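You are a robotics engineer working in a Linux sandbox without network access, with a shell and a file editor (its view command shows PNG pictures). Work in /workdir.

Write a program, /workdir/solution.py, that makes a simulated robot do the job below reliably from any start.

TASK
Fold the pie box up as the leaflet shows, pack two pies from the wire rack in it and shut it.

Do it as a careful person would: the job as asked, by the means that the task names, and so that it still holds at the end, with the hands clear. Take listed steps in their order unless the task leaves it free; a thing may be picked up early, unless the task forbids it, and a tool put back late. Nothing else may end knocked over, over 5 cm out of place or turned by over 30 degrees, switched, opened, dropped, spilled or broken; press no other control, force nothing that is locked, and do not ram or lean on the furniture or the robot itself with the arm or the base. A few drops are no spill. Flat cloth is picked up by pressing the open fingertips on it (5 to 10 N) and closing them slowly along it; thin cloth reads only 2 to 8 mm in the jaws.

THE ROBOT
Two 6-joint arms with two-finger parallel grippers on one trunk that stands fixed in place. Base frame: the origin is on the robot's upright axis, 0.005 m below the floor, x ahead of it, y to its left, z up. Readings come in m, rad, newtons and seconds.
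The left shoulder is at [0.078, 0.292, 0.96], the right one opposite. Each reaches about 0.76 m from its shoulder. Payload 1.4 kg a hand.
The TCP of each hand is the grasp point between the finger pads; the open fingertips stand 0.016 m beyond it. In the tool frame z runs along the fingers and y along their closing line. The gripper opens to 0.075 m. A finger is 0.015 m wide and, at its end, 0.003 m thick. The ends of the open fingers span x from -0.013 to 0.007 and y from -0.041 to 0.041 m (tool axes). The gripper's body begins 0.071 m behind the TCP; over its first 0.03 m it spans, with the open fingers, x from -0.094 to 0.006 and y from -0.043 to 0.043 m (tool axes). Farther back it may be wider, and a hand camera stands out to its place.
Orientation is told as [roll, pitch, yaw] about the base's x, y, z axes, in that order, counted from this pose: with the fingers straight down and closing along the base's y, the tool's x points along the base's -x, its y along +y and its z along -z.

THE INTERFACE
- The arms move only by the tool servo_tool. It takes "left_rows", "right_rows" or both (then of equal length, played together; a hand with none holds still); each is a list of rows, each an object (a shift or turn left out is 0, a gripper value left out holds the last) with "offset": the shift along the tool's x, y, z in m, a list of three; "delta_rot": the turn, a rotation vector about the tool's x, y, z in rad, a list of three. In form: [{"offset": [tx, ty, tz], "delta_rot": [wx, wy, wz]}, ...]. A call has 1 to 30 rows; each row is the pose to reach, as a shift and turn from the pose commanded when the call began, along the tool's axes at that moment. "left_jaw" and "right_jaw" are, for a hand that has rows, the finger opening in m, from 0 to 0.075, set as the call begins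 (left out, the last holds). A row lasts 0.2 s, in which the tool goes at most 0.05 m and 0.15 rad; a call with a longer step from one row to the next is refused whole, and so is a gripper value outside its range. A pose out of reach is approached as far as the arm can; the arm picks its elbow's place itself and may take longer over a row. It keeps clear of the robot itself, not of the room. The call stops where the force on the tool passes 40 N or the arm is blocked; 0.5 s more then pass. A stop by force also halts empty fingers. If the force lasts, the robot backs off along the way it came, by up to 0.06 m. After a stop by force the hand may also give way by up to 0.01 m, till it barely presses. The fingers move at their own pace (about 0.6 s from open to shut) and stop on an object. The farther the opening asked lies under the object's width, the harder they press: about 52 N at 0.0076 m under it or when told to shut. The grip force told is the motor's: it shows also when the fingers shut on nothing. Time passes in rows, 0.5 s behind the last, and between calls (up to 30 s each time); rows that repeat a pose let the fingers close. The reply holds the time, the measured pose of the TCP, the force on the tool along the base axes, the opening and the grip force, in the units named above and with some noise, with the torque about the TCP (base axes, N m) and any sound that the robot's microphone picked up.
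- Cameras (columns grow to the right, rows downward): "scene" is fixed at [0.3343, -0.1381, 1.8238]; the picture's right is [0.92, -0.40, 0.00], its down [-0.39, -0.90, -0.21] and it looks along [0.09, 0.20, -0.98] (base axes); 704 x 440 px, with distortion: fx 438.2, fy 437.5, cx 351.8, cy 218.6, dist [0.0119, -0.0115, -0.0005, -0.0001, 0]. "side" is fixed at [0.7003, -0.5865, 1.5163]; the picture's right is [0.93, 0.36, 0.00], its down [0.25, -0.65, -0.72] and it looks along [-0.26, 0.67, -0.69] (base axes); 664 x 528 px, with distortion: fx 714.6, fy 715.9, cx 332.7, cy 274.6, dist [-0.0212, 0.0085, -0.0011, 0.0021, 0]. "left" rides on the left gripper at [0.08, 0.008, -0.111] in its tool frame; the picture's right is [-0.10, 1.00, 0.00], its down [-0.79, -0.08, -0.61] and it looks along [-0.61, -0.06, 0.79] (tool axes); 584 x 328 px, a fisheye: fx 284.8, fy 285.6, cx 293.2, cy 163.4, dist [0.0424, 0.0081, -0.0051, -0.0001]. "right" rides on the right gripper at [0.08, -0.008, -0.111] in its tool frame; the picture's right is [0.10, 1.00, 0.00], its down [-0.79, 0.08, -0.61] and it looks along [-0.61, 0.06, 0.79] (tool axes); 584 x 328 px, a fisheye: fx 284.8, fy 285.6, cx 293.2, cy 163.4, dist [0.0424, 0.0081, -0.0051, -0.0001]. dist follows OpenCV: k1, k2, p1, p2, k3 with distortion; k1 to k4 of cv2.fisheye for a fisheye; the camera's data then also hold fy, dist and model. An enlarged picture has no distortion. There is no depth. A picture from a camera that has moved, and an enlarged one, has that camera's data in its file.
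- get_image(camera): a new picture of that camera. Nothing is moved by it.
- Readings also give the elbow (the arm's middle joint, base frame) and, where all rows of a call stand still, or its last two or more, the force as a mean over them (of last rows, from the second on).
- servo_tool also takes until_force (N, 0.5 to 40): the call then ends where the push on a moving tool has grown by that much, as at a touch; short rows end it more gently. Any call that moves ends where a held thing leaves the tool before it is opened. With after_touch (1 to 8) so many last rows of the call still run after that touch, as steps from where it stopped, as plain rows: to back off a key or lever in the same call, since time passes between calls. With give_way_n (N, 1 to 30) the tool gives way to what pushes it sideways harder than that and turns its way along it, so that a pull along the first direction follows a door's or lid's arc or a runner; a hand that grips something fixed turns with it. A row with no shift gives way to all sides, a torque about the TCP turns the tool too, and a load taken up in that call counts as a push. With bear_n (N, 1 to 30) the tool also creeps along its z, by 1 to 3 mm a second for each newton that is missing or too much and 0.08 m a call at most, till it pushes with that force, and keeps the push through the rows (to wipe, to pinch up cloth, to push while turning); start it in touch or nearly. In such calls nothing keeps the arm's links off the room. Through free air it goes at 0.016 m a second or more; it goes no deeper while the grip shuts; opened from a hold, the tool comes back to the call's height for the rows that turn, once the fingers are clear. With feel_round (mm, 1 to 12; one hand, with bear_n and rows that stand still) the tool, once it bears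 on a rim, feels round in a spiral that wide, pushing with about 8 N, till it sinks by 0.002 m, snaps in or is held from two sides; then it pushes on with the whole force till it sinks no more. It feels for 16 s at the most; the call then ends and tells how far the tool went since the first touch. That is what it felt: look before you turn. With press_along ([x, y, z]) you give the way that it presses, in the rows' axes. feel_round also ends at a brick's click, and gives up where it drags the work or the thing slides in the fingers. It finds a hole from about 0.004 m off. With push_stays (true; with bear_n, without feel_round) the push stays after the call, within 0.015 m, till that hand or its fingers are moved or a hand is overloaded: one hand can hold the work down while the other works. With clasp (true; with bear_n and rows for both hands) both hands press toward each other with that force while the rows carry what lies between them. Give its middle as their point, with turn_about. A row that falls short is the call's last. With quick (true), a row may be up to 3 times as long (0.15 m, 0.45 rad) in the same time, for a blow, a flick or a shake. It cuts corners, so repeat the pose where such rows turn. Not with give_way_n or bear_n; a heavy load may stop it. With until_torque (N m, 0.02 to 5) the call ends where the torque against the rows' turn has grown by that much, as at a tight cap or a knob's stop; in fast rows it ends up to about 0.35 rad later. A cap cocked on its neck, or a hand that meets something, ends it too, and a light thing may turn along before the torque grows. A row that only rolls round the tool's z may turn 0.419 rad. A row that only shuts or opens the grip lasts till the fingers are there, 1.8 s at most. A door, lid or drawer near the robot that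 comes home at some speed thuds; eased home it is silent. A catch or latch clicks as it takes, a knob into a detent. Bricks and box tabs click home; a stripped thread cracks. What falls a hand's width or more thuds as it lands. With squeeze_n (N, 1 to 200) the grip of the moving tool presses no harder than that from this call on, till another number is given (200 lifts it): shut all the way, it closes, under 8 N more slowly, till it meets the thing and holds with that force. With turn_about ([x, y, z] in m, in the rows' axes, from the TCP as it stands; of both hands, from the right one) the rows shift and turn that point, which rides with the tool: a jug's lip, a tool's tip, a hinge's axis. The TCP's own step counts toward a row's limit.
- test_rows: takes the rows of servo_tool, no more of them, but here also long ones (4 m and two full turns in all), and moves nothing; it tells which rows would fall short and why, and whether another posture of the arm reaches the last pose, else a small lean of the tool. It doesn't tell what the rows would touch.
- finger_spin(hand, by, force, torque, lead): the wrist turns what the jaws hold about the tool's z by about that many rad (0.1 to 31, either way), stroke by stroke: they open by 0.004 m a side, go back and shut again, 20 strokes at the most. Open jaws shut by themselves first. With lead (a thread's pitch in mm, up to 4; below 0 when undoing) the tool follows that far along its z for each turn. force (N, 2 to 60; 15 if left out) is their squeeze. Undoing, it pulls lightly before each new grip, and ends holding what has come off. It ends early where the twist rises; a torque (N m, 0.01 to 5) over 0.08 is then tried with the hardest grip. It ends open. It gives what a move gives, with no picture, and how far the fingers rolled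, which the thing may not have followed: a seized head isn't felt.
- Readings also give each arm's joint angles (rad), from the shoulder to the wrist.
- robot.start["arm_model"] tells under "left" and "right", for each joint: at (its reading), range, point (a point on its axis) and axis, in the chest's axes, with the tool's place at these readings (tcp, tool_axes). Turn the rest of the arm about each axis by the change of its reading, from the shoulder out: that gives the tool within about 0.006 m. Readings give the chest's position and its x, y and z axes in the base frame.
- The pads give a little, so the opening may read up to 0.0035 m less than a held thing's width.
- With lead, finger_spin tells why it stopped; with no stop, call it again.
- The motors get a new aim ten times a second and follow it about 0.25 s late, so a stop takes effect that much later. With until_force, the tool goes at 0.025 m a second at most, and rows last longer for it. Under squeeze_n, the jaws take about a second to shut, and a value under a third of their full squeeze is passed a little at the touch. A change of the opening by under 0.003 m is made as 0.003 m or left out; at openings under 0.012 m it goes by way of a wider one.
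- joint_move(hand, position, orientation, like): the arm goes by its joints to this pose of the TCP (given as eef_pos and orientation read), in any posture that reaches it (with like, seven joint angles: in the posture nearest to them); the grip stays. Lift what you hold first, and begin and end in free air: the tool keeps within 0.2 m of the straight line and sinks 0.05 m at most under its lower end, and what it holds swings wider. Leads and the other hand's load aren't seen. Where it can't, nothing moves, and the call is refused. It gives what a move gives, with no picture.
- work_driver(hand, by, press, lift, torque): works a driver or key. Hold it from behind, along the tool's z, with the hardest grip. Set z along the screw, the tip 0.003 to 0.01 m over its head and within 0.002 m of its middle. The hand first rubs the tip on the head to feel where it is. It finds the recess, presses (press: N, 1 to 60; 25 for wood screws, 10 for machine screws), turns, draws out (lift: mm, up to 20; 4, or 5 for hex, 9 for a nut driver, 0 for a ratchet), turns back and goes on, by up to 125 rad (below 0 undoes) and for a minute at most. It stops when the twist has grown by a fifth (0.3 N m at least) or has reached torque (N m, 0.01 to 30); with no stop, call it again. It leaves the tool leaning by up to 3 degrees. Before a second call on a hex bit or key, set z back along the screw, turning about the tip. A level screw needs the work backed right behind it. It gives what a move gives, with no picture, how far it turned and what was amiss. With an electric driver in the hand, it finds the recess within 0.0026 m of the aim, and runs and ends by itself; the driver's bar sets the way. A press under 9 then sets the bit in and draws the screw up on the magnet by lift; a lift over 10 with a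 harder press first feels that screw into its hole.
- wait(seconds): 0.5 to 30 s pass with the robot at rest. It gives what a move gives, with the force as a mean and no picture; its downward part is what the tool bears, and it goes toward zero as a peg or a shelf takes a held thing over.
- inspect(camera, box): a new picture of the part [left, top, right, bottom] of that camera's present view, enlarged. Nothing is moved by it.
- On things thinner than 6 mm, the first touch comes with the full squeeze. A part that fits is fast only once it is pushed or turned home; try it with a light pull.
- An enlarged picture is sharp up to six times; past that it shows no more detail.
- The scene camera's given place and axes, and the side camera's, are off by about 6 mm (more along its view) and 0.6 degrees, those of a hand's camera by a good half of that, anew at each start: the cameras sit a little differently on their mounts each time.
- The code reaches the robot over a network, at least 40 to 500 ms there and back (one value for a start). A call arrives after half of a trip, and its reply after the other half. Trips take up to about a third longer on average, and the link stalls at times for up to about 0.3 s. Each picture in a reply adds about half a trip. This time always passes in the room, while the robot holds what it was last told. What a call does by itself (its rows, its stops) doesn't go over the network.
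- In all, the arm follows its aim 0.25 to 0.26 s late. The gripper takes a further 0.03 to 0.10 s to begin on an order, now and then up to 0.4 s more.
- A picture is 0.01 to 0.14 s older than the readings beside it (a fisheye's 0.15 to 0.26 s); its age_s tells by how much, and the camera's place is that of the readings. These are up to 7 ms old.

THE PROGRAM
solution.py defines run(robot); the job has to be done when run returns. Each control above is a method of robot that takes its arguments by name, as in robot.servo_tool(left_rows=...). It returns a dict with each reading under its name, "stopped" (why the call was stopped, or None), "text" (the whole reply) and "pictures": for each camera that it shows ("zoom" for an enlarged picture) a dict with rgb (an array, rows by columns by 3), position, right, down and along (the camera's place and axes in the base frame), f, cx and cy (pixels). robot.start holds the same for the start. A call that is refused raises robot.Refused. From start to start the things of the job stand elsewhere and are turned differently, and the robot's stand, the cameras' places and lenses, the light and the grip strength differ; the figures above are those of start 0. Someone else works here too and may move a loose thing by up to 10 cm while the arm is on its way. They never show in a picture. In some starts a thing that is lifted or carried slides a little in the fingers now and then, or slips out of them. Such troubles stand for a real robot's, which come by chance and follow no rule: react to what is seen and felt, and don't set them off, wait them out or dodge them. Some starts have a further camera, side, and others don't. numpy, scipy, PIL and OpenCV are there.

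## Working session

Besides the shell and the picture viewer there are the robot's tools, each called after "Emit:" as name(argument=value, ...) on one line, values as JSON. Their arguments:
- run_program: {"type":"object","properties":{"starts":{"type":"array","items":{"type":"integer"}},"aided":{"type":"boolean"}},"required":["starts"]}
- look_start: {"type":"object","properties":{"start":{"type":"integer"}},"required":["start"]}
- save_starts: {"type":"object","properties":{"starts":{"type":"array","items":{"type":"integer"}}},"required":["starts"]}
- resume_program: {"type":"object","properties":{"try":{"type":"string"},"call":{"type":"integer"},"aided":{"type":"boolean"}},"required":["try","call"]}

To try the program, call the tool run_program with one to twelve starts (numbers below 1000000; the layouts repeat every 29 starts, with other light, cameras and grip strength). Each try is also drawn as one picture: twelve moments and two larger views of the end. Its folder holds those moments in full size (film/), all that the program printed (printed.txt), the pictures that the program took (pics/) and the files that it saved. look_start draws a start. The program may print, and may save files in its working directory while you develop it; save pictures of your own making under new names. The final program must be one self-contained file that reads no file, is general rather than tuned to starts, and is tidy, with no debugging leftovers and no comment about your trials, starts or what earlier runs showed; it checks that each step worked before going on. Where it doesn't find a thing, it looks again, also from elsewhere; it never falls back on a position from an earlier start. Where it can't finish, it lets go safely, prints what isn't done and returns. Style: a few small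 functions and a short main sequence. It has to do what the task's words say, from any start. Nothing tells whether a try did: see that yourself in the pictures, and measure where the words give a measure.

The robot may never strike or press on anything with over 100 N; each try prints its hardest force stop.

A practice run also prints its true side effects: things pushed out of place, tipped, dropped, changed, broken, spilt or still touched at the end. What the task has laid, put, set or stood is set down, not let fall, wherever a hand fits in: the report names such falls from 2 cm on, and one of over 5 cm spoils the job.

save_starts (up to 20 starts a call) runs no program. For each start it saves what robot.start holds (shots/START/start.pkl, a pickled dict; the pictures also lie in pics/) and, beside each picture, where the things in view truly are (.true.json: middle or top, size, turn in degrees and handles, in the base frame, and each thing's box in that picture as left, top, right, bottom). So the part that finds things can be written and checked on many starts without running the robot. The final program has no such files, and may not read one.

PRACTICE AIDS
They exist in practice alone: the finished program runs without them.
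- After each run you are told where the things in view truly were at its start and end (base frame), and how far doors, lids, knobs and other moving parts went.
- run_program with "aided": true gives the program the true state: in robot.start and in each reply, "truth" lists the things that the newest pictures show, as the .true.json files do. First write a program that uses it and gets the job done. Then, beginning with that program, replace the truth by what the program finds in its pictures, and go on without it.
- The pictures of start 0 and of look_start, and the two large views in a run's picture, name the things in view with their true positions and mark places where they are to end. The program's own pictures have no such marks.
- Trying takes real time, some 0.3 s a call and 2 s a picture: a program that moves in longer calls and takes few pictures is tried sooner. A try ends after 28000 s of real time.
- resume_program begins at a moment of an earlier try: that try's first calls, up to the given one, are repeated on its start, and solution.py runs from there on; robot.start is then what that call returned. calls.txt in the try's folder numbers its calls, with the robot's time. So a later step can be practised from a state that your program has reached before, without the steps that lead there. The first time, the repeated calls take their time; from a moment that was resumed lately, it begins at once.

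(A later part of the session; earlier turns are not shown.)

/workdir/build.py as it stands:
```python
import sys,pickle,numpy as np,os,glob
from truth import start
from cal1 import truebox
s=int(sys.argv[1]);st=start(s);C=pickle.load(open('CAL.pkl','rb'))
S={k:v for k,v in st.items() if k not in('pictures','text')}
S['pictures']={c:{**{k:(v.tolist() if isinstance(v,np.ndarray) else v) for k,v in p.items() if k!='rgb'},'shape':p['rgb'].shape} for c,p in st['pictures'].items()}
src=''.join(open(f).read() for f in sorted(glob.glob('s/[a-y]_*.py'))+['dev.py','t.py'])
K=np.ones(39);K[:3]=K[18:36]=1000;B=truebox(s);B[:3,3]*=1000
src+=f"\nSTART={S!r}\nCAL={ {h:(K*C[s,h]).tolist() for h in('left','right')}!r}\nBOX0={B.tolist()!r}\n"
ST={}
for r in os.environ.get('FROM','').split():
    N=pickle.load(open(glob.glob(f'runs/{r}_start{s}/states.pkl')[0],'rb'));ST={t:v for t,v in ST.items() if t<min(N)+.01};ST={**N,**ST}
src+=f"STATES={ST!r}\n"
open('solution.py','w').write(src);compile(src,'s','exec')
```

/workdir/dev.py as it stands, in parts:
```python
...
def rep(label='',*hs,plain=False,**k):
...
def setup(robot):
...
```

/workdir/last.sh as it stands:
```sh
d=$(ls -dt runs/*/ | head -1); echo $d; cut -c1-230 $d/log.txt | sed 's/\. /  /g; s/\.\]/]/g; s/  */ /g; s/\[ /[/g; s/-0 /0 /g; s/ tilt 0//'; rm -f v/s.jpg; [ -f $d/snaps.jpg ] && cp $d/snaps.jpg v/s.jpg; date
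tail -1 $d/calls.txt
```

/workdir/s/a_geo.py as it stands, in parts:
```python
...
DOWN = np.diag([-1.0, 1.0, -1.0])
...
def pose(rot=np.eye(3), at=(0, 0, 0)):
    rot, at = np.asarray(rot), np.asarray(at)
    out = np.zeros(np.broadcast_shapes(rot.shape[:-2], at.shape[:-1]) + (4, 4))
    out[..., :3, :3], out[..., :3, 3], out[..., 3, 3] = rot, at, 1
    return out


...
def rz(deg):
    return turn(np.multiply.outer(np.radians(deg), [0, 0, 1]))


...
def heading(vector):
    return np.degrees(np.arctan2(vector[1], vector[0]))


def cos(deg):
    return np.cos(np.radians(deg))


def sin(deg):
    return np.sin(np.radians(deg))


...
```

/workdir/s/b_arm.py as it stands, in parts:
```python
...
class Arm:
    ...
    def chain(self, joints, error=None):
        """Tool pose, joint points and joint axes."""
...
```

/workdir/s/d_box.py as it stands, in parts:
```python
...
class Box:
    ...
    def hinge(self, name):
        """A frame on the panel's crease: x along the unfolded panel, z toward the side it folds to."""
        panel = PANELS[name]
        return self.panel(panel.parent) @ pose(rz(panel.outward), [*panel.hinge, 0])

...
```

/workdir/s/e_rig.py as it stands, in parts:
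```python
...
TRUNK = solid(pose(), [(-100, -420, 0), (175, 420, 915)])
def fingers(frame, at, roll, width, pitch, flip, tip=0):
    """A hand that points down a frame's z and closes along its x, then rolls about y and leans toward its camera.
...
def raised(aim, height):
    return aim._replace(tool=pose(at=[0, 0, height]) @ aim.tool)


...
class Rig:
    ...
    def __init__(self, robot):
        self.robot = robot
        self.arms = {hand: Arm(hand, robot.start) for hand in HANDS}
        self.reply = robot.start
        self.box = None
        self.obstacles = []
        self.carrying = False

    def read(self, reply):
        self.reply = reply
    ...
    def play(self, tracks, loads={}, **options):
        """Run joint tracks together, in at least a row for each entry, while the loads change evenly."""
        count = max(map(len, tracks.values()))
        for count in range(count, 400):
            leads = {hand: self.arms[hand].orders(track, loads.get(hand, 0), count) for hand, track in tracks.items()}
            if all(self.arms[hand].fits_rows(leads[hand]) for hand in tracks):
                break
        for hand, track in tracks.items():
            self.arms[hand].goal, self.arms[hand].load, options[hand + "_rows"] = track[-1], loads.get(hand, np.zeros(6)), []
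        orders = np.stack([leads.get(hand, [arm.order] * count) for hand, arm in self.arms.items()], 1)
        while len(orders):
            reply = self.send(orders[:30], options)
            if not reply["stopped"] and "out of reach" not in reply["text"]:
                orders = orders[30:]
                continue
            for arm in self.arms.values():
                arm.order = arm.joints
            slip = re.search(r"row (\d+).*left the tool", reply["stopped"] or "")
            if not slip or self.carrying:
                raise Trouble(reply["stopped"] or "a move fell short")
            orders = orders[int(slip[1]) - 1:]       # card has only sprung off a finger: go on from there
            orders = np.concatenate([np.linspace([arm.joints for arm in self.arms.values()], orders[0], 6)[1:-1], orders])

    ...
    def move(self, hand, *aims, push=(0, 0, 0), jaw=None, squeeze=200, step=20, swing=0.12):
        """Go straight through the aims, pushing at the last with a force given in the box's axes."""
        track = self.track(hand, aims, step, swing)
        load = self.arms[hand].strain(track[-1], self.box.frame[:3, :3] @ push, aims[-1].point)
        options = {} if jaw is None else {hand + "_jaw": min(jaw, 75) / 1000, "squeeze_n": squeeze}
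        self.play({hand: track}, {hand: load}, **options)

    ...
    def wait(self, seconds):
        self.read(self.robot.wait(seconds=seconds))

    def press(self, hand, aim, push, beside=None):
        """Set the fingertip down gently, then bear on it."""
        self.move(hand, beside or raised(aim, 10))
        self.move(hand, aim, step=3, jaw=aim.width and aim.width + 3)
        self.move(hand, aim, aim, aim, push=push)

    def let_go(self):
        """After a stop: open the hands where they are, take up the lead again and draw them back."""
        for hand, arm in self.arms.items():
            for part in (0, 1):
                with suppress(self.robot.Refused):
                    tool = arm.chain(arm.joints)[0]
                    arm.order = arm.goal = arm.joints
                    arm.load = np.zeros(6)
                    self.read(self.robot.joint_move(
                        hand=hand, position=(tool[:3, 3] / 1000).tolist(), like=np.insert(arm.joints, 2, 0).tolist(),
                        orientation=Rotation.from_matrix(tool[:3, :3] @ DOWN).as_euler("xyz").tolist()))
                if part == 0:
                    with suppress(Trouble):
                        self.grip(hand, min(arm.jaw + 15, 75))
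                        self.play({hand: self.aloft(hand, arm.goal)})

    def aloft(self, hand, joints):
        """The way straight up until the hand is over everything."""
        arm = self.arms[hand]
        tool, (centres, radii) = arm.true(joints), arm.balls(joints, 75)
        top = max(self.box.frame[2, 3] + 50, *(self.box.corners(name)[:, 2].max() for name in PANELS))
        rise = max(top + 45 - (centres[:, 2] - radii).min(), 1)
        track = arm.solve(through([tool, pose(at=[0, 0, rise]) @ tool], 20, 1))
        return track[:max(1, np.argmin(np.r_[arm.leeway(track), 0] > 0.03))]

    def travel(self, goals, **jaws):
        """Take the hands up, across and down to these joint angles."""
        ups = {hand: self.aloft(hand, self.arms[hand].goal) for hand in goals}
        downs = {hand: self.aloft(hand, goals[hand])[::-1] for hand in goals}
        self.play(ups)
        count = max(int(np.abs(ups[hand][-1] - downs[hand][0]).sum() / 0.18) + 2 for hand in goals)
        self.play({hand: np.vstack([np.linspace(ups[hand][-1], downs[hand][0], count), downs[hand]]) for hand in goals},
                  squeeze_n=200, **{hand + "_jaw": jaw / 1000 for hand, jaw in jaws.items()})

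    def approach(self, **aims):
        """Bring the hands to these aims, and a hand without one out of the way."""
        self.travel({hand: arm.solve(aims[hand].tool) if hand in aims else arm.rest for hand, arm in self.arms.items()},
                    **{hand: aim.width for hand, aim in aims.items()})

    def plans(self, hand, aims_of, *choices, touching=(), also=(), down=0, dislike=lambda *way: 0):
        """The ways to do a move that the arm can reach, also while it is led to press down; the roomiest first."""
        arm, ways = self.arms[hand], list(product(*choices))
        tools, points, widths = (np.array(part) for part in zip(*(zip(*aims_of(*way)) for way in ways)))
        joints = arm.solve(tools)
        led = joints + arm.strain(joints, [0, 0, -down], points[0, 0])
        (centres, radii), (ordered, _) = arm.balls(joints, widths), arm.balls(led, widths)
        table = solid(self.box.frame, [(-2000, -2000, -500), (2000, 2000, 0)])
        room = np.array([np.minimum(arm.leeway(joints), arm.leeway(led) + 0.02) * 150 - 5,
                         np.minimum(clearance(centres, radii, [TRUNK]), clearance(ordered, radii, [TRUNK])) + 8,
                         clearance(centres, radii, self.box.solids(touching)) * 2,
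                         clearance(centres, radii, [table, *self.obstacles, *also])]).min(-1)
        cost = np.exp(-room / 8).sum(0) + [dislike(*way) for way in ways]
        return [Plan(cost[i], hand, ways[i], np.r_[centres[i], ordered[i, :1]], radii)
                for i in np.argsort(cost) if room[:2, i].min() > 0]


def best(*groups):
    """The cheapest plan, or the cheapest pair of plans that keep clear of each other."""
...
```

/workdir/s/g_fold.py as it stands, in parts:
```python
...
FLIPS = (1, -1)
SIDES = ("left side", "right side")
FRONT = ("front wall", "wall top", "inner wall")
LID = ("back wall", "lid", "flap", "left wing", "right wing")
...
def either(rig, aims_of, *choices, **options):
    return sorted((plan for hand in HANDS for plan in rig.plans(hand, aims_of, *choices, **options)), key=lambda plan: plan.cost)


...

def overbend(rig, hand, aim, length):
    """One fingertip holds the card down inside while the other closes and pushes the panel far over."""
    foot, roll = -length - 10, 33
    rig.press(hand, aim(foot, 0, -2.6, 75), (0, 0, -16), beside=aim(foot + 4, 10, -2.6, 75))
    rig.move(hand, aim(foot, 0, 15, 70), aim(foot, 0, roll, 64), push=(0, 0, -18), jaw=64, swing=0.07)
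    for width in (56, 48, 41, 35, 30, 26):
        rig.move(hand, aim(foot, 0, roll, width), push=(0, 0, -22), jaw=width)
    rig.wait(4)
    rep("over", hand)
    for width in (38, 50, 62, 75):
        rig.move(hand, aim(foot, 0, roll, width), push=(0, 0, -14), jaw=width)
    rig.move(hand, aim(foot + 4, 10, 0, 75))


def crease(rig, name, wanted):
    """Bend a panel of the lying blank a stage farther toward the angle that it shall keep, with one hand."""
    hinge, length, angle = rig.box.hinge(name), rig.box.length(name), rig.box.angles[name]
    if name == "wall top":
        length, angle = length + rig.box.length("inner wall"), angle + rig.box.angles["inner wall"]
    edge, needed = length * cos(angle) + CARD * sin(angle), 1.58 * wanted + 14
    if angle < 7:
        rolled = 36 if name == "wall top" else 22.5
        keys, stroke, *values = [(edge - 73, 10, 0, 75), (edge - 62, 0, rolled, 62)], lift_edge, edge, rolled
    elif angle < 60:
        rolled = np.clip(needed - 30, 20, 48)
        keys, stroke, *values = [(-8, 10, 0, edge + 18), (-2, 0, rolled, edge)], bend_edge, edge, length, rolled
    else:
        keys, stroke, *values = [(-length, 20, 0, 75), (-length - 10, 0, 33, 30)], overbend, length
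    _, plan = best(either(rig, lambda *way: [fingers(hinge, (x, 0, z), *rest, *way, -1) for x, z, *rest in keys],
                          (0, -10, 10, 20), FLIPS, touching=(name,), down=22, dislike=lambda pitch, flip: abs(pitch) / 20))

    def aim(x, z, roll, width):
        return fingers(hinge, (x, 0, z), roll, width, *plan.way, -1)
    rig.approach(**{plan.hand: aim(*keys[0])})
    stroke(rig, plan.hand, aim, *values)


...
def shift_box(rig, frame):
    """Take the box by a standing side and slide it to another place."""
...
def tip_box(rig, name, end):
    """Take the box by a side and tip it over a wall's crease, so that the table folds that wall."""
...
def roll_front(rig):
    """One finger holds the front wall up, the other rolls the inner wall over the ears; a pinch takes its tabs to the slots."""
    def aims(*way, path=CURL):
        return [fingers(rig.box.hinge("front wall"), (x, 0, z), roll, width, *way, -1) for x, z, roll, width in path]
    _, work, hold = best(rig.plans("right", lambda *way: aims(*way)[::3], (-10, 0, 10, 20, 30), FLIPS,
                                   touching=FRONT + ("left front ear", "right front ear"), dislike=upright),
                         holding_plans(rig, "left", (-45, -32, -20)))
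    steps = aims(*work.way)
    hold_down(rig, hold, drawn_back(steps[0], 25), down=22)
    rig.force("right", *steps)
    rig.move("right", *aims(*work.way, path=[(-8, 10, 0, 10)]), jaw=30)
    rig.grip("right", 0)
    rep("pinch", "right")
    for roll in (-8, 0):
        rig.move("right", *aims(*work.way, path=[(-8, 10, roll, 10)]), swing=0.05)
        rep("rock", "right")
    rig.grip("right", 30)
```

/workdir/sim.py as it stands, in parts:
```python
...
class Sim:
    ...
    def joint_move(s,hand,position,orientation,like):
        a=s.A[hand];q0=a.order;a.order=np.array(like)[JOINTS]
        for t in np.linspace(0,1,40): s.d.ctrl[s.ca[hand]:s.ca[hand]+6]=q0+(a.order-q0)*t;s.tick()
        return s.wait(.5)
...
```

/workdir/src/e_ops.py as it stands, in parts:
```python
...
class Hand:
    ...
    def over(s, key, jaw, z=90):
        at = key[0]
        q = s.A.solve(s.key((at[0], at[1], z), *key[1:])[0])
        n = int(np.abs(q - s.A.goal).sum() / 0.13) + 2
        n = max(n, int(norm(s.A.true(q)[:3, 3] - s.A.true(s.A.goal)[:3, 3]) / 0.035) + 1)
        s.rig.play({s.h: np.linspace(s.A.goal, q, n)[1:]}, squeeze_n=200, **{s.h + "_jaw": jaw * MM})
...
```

```bash
cd /workdir
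python3 - <<'E'
p='s/g_fold.py';t=open(p).read()
t=t.replace('''    for roll in (-8, 0):
        rig.move("right", *aims(*work.way, path=[(-8, 10, roll, 10)]), swing=0.05)
        rep("rock", "right")
''','')
t+='''

def press_tabs(rig):
    """Press on the wall's top over each tab."""
    for y in (-40, 40):
        def aims(roll, flip):
            return [fingers(rig.box.hinge("front wall") @ pose(rz(90), [-3.2, y, 52]), (0, 0, 0), roll, 0, 0, flip)]
        _, plan = best(either(rig, aims, (0, -15, 15), FLIPS, touching=FRONT + EARS, down=22, dislike=upright))
        aim, = aims(*plan.way)
        rig.approach(**{plan.hand: raised(aim, 15)})
        rig.press(plan.hand, aim, (0, 0, -12))
        rig.move(plan.hand, aim, aim, push=(0, 0, -24))
        rep("tab", plan.hand)
        rig.move(plan.hand, aim, aim, raised(aim, 15))
'''
t=t.replace('FRONT = (','EARS = ("left front ear", "right front ear", "left back ear", "right back ear")\nFRONT = (')
t=t.replace('FRONT + ("left front ear", "right front ear")','FRONT + EARS[:2]')
a=t.index("def overbend");b=t.index("def crease")
t=t[:a]+'''def overbend(rig, hand, aim, length, angle):
    """One fingertip holds the card down inside while the other closes and pushes the panel far over."""
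    foot, reach = -length - 10, length - 9
    span = np.array([reach * cos(angle) - foot, reach * sin(angle)])
    steps = [(33, width) for width in np.linspace(length + 13, norm(span) + 6, 6)] + [(min(heading(span), 33), norm(span))]
    rig.press(hand, aim(foot, 0, -2.6, 72), (0, 0, -16), beside=aim(foot + 4, 10, -2.6, 75))
    for roll, width in steps:
        rig.move(hand, aim(foot, 0, roll, width), push=(0, 0, -22), jaw=width, swing=0.07)
        rep("over", hand)
    rig.wait(4)
    for width in (38, 50, 62, 75):
        rig.move(hand, aim(foot, 0, 33, width), push=(0, 0, -14), jaw=width)
    rig.move(hand, aim(foot + 4, 10, 0, 75))


'''+t[b:]
t=t.replace("overbend, length\n","overbend, length, needed\n")
open(p,'w').write(t)
E
cat > t.py <<'E'
look=true_look
def main(robot):
    rig=setup(robot)
    press_tabs(rig);look(rig)
    for name,want in(('right wing',92),('left wing',92),('flap',101)):
        for i in range(5):
            if rig.box.angles[name]>want-5: break
            crease(rig,name,want);look(rig)
E
FROM="032 040 041 042 043 052" python3 build.py 1
```

```text
(no output)
```

Emit:
resume_program(try="052_start1", call=354, aided=true)

```text
start 1: the program ran to its end; ended at 950 s after 87 calls; force stops 0; side effects: pie box lid is still touched; picture: runs/053_start1/film.png
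truly, at the start (base frame, m): pie box middle [0.352, 0.151, 0.725], turned 23.0 degrees; pie middle [0.383, -0.16, 0.751], turned -173.0 degrees; pie box inside top [0.351, 0.152, 0.726], turned 23.0 degrees; pie middle [0.471, -0.155, 0.751], turned -180.0 degrees; wire rack middle [0.427, -0.157, 0.73], turned 93.0 degrees; pie box inner wall middle [0.41, 0.01, 0.725], turned to -0.0 degrees (shut 90.0, open 0.0); pie box wall top middle [0.399, 0.036, 0.725], turned to -0.0 degrees (shut 90.0, open 0.0); pie box left front ear middle [0.289, 0.022, 0.725], turned to -0.0 degrees (shut 90.0, open 0.0); pie box back wall middle [0.315, 0.238, 0.725], turned to -0.0 degrees (shut 90.0, open 0.0); pie box left back ear middle [0.217, 0.197, 0.725], turned to 0.0 degrees (shut 90.0, open 0.0); pie box left side middle [0.253, 0.109, 0.725], turned to 0.0 degrees (shut 90.0, open 0.0); pie box front wall middle [0.388, 0.063, 0.725], turned to -0.0 degrees (shut 90.0, open 0.0); pie box lid middle [0.281, 0.321, 0.725], turned to 0.0 degrees (shut 90.0, open 0.0); pie box left lid wing middle [0.191, 0.287, 0.725], turned to 0.0 degrees (shut 90.0, open 0.0); pie box right back ear middle [0.415, 0.279, 0.725], turned to 0.0 degrees (shut 90.0, open 0.0); pie box right side middle [0.451, 0.192, 0.725], turned to -0.0 degrees (shut 90.0, open 0.0)
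truly, at the end (base frame, m): pie box middle [0.336, 0.116, 0.725], turned 1.0 degrees; pie middle [0.383, -0.16, 0.751], turned -173.0 degrees; pie box inside top [0.336, 0.118, 0.727], turned 1.0 degrees; pie middle [0.471, -0.155, 0.751], turned -180.0 degrees; pie box left lid wing middle [0.236, 0.301, 0.725], turned to 0.1 degrees (shut 90.0, open 0.0); pie box lid middle [0.332, 0.3, 0.725], turned to 0.0 degrees (shut 90.0, open 0.0); pie box lid flap middle [0.33, 0.385, 0.725], turned to 0.1 degrees (shut 90.0, open 0.0); pie box left back ear middle [0.28, 0.188, 0.751], turned to 74.5 degrees (shut 90.0, open 0.0); pie box back wall middle [0.334, 0.211, 0.725], turned to -0.0 degrees (shut 90.0, open 0.0); pie box right lid wing middle [0.408, 0.305, 0.744], turned to 92.0 degrees (shut 90.0, open 0.0); pie box right back ear middle [0.388, 0.188, 0.751], turned to 80.0 degrees (shut 90.0, open 0.0); pie box left side middle [0.254, 0.114, 0.751], turned to 89.2 degrees (shut 90.0, open 0.0); napkin middle [0.351, -0.435, 0.745], its own corners [[0.298, -0.457, 0.726], [0.361, -0.526, 0.729], [0.409, -0.491, 0.727], [0.353, -0.308, 0.726]], 28% lying open; pie box right side middle [0.418, 0.118, 0.751], turned to 89.2 degrees (shut 90.0, open 0.0); pie box left front ear middle [0.285, 0.049, 0.751], turned to 89.6 degrees (shut 90.0, open 0.0); pie box inner wall middle [0.338, 0.054, 0.751], turned to 89.0 degrees (shut 90.0, open 0.0)
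truly, parts that move: pie box inner wall turns from 90 (shut) to 0 (open) degrees: -0 at the start, -0 to 105.5 on the way, 89 at the end; pie box wall top turns from 90 (shut) to 0 (open) degrees: -0 at the start, -0 to 97.7 on the way, 90.2 at the end; pie box left front ear turns from 90 (shut) to 0 (open) degrees: -0 at the start, -0 to 106.4 on the way, 89.6 at the end; pie box back wall turns from 90 (shut) to 0 (open) degrees: -0 at the start, -0.8 to -0 on the way, -0 at the end; pie box left back ear turns from 90 (shut) to 0 (open) degrees: 0 at the start, 0 to 80 on the way, 74.5 at the end; pie box left side turns from 90 (shut) to 0 (open) degrees: 0 at the start, 0 to 90 on the way, 89.2 at the end; pie box front wall turns from 90 (shut) to 0 (open) degrees: -0 at the start, -0 to 91.8 on the way, 89.4 at the end; pie box lid turns from 90 (shut) to 0 (open) degrees: 0 at the start, -0.1 to 0.1 on the way, 0 at the end
```

```bash
cd /workdir && sh last.sh
```

```text
runs/053_start1/
resume 755.3 754.2
plan 0.00 [('l', 0.0, (0, 1))]
NOTE ['heard: click, click']
tab t768 [0 0 0] -0/0 |LS89 RS89 LB74 RB80 LF90 RF90 FW90 WT90 IW90 |e[-1 -3 -3] w0 P[0 0 -22]
plan 0.00 [('l', 0.0, (0, 1))]
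tab t780 [0 0 0] -0/0 | |e[0 -3 -4] w0 P[0 0 -22]
look t788 [0 0 0] -0/0 |
plan 0.09 [('l', 0.09, (0, 1))]
lifted t810 [1 0 0] -0/0 |RW17 |e[1 -10 -3] w59 P[-2 5 -24]
look t820 [0 0 0] -0/0 |RW13
plan 0.68 [('l', 0.68, (0, 1))]
bent t842 [-1 1 0] -0/0 |RW66 |e[0 -2 0] w38 P[0 2 -9]
NOTE ['stopped in row 6 (left hand): the held thing left the tool; the commanded pose is now the measured one']
look t856 [0 0 0] -0/0 |RW34
plan 0.73 [('l', 0.73, (0, 1))]
bent t880 [-1 2 0] -0/0 |RW117 |e[-2 0 4] w16 P[0 3 -11]
look t892 [0 0 0] -0/0 |RW66
plan 0.27 [('l', 0.27, (0, 1))]
over t908 [0 3 0] -0/0 |RW106 |e[-1 -4 -6] w55 P[1 -2 -15]
over t909 [0 3 0] -0/0 |RW114 |e[-1 -5 -6] w49 P[1 -3 -14]
over t910 [0 3 0] -0/0 |RW120 |e[0 -4 -6] w44 P[2 -3 -14]
over t912 [0 3 0] -0/0 |RW127 |e[0 -3 -5] w40 P[2 -4 -14]
over t913 [0 3 0] -0/0 |RW136 |e[-1 -4 -5] w35 P[2 -4 -14]
over t915 [0 3 0] -0/0 |RW146 |e[-1 -3 -5] w29 P[2 -4 -14]
over t916 [0 3 0] -0/0 |RW156 |e[0 -1 -2] w23 P[1 -1 -18]
look t936 [0 0 0] -0/0 |RW92
plan 0.17 [('l', 0.17, (0, -1))]
NOTE ["left hand out of reach, approached as far as the arm can: row 2 (row 2: the arm would meet the robot's body; short by 0.013 m and 0.052 rad)"]
EXC Trouble('a move fell short') [('run', 864), ('main', 874), ('crease', 665), ('lift_edge', 608), ('press', 479), ('move', 451), ('play', 435)]
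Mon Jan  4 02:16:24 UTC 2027
441 949.6 s servo_tool
```

```bash
cd /workdir && grep -n get_image runs/053_start1/calls.txt | tail -1; python3 - <<'E'
p='s/e_rig.py';t=open(p).read()
a=t.index("    def let_go(");b=t.index("    def aloft(")
t=t[:a]+'''    def let_go(self):
        """After trouble: take the push off both hands and open them a little where they are."""
        for hand, arm in self.arms.items():
            with suppress(Trouble):
                self.play({hand: np.array([arm.joints] * 4)}, squeeze_n=200, **{hand + "_jaw": min(arm.jaw + 15, 75) / 1000})

    def regain(self):
        """A stop leaves it unsure what the motors were last told; a move by the joints settles that."""
        for hand, arm in self.arms.items():
            tool = arm.chain(arm.order)[0]
            with suppress(self.robot.Refused):
                self.read(self.robot.joint_move(
                    hand=hand, position=(tool[:3, 3] / 1000).tolist(), like=np.insert(arm.order, 2, 0).tolist(),
                    orientation=Rotation.from_matrix(tool[:3, :3] @ DOWN).as_euler("xyz").tolist()))
        self.adrift = False

'''+t[b:]
t=t.replace("        self.carrying = False\n","        self.carrying = False\n        self.adrift = False\n")
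t=t.replace("                arm.order = arm.joints\n            slip","                arm.order, self.adrift = arm.joints, True\n            slip")
t=t.replace("        self.play(ups)\n","        self.play(ups)\n        if self.adrift:\n            self.regain()\n")
t=t.replace("[TRUNK])) + 8,","[TRUNK])),")
open(p,'w').write(t)
E
cat > t.py <<'E'
look=true_look
def main(robot):
    rig=setup(robot);rig.adrift=True
    shift_box(rig,pose(rz(-92),[365,125,rig.box.frame[2,3]]));look(rig)
    for name,want in(('left wing',92),('flap',101)):
        for i in range(5):
            if rig.box.angles[name]>want-5: break
            crease(rig,name,want);look(rig)
    tip_box(rig,'back wall',60);look(rig)
E
FROM="032 040 041 042 043 052 053" python3 build.py 1
```

```text
436:436 937.0 s get_image
```

Emit:
resume_program(try="053_start1", call=436, aided=true)

```text
start 1: the program ran to its end; ended at 1334 s after 174 calls; force stops 0; side effects: none; picture: runs/054_start1/film.png
truly, at the start (base frame, m): pie box middle [0.352, 0.151, 0.725], turned 23.0 degrees; pie middle [0.383, -0.16, 0.751], turned -173.0 degrees; pie box inside top [0.351, 0.152, 0.726], turned 23.0 degrees; pie middle [0.471, -0.155, 0.751], turned -180.0 degrees; wire rack middle [0.427, -0.157, 0.73], turned 93.0 degrees; pie box inner wall middle [0.41, 0.01, 0.725], turned to -0.0 degrees (shut 90.0, open 0.0); pie box wall top middle [0.399, 0.036, 0.725], turned to -0.0 degrees (shut 90.0, open 0.0); pie box left front ear middle [0.289, 0.022, 0.725], turned to -0.0 degrees (shut 90.0, open 0.0); pie box back wall middle [0.315, 0.238, 0.725], turned to -0.0 degrees (shut 90.0, open 0.0); pie box left back ear middle [0.217, 0.197, 0.725], turned to 0.0 degrees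 (shut 90.0, open 0.0); pie box left side middle [0.253, 0.109, 0.725], turned to 0.0 degrees (shut 90.0, open 0.0); pie box front wall middle [0.388, 0.063, 0.725], turned to -0.0 degrees (shut 90.0, open 0.0); pie box lid middle [0.281, 0.321, 0.725], turned to 0.0 degrees (shut 90.0, open 0.0); pie box left lid wing middle [0.191, 0.287, 0.725], turned to 0.0 degrees (shut 90.0, open 0.0); pie box right back ear middle [0.415, 0.279, 0.725], turned to 0.0 degrees (shut 90.0, open 0.0); pie box right side middle [0.451, 0.192, 0.725], turned to -0.0 degrees (shut 90.0, open 0.0)
truly, at the end (base frame, m): pie box middle [0.365, 0.134, 0.725], turned -3.0 degrees; pie middle [0.383, -0.16, 0.751], turned -173.0 degrees; pie box inside top [0.365, 0.136, 0.726], turned -3.0 degrees; pie middle [0.471, -0.155, 0.751], turned -180.0 degrees; napkin middle [0.351, -0.435, 0.745], its own corners [[0.298, -0.457, 0.726], [0.361, -0.526, 0.729], [0.409, -0.491, 0.727], [0.353, -0.308, 0.726]], 28% lying open; pie box lid flap middle [0.377, 0.374, 0.769], turned to 101.4 degrees (shut 90.0, open 0.0); pie box left lid wing middle [0.298, 0.322, 0.759], turned to 91.7 degrees (shut 90.0, open 0.0); pie box lid middle [0.374, 0.318, 0.74], turned to 1.9 degrees (shut 90.0, open 0.0); pie box right lid wing middle [0.451, 0.314, 0.759], turned to 88.7 degrees (shut 90.0, open 0.0); pie box left back ear middle [0.315, 0.207, 0.751], turned to 81.1 degrees (shut 90.0, open 0.0); pie box back wall middle [0.369, 0.229, 0.728], turned to 6.3 degrees (shut 90.0, open 0.0); wire rack middle [0.427, -0.157, 0.73], turned 93.0 degrees; pie box right back ear middle [0.422, 0.202, 0.751], turned to 81.4 degrees (shut 90.0, open 0.0); pie box left side middle [0.283, 0.139, 0.751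], turned to 89.1 degrees (shut 90.0, open 0.0); pie box right side middle [0.446, 0.13, 0.751], turned to 89.2 degrees (shut 90.0, open 0.0); pie box wall top middle [0.361, 0.068, 0.776], turned to 87.7 degrees (shut 90.0, open 0.0)
truly, parts that move: pie box inner wall turns from 90 (shut) to 0 (open) degrees: -0 at the start, -0 to 99.2 on the way, 91.5 at the end; pie box wall top turns from 90 (shut) to 0 (open) degrees: -0 at the start, -0 to 90.2 on the way, 87.7 at the end; pie box left front ear turns from 90 (shut) to 0 (open) degrees: -0 at the start, -0 to 89.7 on the way, 89.6 at the end; pie box back wall turns from 90 (shut) to 0 (open) degrees: -0 at the start, -0.1 to 26.3 on the way, 6.3 at the end; pie box left back ear turns from 90 (shut) to 0 (open) degrees: 0 at the start, 0 to 82 on the way, 81.1 at the end; pie box left side turns from 90 (shut) to 0 (open) degrees: 0 at the start, 0 to 89.2 on the way, 89.1 at the end; pie box front wall turns from 90 (shut) to 0 (open) degrees: -0 at the start, -0 to 90 on the way, 89.4 at the end; pie box lid turns from 90 (shut) to 0 (open) degrees: 0 at the start, -0.1 to 17.8 on the way, 1.9 at the end
```

```bash
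cd /workdir && sh last.sh
```

```text
runs/054_start1/
resume 937.0 936.0
plan 0.00 [('l', 0.0, ('right side', 15, 1))]
look t961 [0 0 0] -0/0 |LS89 RS89 LB74 RB80 RW92 LF90 RF90 FW89 WT90 IW89
plan 0.09 [('l', 0.09, (0, -1))]
lifted t984 [0 0 0] -0/0 |LW37 |e[0 5 0] w60 P[0 -2 -20]
look t995 [0 0 0] 0/0 |LW14
plan 0.34 [('l', 0.34, (0, -1))]
bent t1021 [1 1 0] 0/0 |LW53 |e[1 3 -1] w38 P[0 -1 -8]
look t1032 [0 0 0] -0/0 |LW21
plan 0.35 [('l', 0.35, (0, -1))]
bent t1059 [1 0 0] -0/0 |LW78 |e[1 4 1] w31 P[0 -2 -9]
look t1071 [0 0 0] -0/0 |LW37
plan 0.42 [('l', 0.42, (0, 1))]
bent t1095 [-2 4 0] -1/0 |LW110 |e[-2 3 6] w19 P[1 -2 -10]
look t1106 [0 0 0] -0/0 |LW62
plan 0.12 [('l', 0.12, (0, -1))]
over t1122 [0 0 0] -0/0 |LW106 |e[1 -1 -1] w55 P[0 -2 -21]
over t1123 [0 0 0] -0/0 |LW112 |e[1 -1 -1] w50 P[0 -1 -21]
over t1125 [0 0 0] -0/0 |LW119 |e[1 -1 -1] w45 P[0 -1 -21]
over t1127 [0 0 0] -0/0 |LW127 |e[1 -1 -1] w39 P[0 -1 -21]
over t1128 [0 0 0] -0/0 |LW135 |e[1 -1 -1] w34 P[0 -1 -21]
over t1130 [0 0 0] -0/0 |LW144 |e[1 -2 -1] w30 P[0 -1 -21]
over t1131 [0 0 0] -0/0 |LW156 |e[1 -3 -1] w23 P[0 0 -21]
look t1152 [0 0 0] -0/0 |LW92
plan 0.14 [('l', 0.14, (0, 1))]
lifted t1174 [1 0 0] -0/0 |FL36 |e[1 -1 -2] w55 P[-2 0 -18]
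look t1183 [0 0 0] -0/0 |FL16
plan 0.88 [('l', 0.88, (10, 1))]
bent t1205 [-2 0 0] -0/0 |FL75 RW89 |e[-2 1 6] w29 P[-2 1 -10]
look t1215 [0 0 0] -0/0 |FL32
plan 0.82 [('l', 0.82, (10, 1))]
bent t1236 [-2 0 0] -0/0 |FL116 |e[5 1 -6] w14 P[-1 0 -6]
look t1246 [0 0 0] -0/0 |FL65
plan 0.27 [('l', 0.27, (0, 1))]
over t1260 [-2 0 0] -0/0 |FL108 |e[0 -1 -1] w56 P[-2 0 -21]
over t1262 [-2 0 0] -0/0 |FL117 |e[-1 -1 -1] w49 P[-2 0 -20]
over t1263 [-2 0 0] -0/0 |FL125 |e[-1 0 -1] w43 P[-2 0 -21]
over t1265 [-2 0 0] -0/0 |FL135 |e[-1 0 -1] w37 P[-1 0 -21]
over t1266 [-2 0 0] -0/0 |FL144 |e[-1 -1 -1] w31 P[-1 0 -21]
over t1268 [-2 0 0] -0/0 |FL155 |e[-1 0 -1] w24 P[-1 0 -21]
over t1270 [-2 0 0] -0/0 |FL172 |e[-4 -1 0] w19 P[0 0 -21]
look t1289 [0 0 0] -0/0 |FL102
plan 5.92 [('l', 5.92, ('right side', -20, 0, 1))]
force t1302 [-4 1 12] -0/9 |BW7 |e[-1 0 2] w2 P[1 0 -1]
force t1304 [-7 1 28] -0/19 |BW13 LID6 |e[-2 1 6] w2 P[2 0 -4]
force t1306 [-10 1 38] 1/24 |LID10 |e[3 1 3] w2 P[3 1 -5]
force t1308 [-21 0 47] -1/30 |LB77 BW15 LID14 |e[3 0 3] w2 P[3 1 -7]
force t1311 [-35 2 51] -0/33 |BW18 |e[0 3 0] w2 P[1 1 -5]
force t1313 [-45 3 59] -0/39 |LB79 BW22 LID18 WT88 IW91 |e[1 1 2] w2 P[1 0 -5]
force t1314 [-45 2 58] -0/39 | |e[1 1 1] w2 P[1 0 -5]
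down t1322 [-12 1 24] -0/20 |BW8 LID4 |e[-1 1 13] w2 P[0 1 -5]
look t1332 [0 0 0] -0/0 |BW6 LID2
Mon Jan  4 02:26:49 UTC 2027
610 1333.4 s get_image
```

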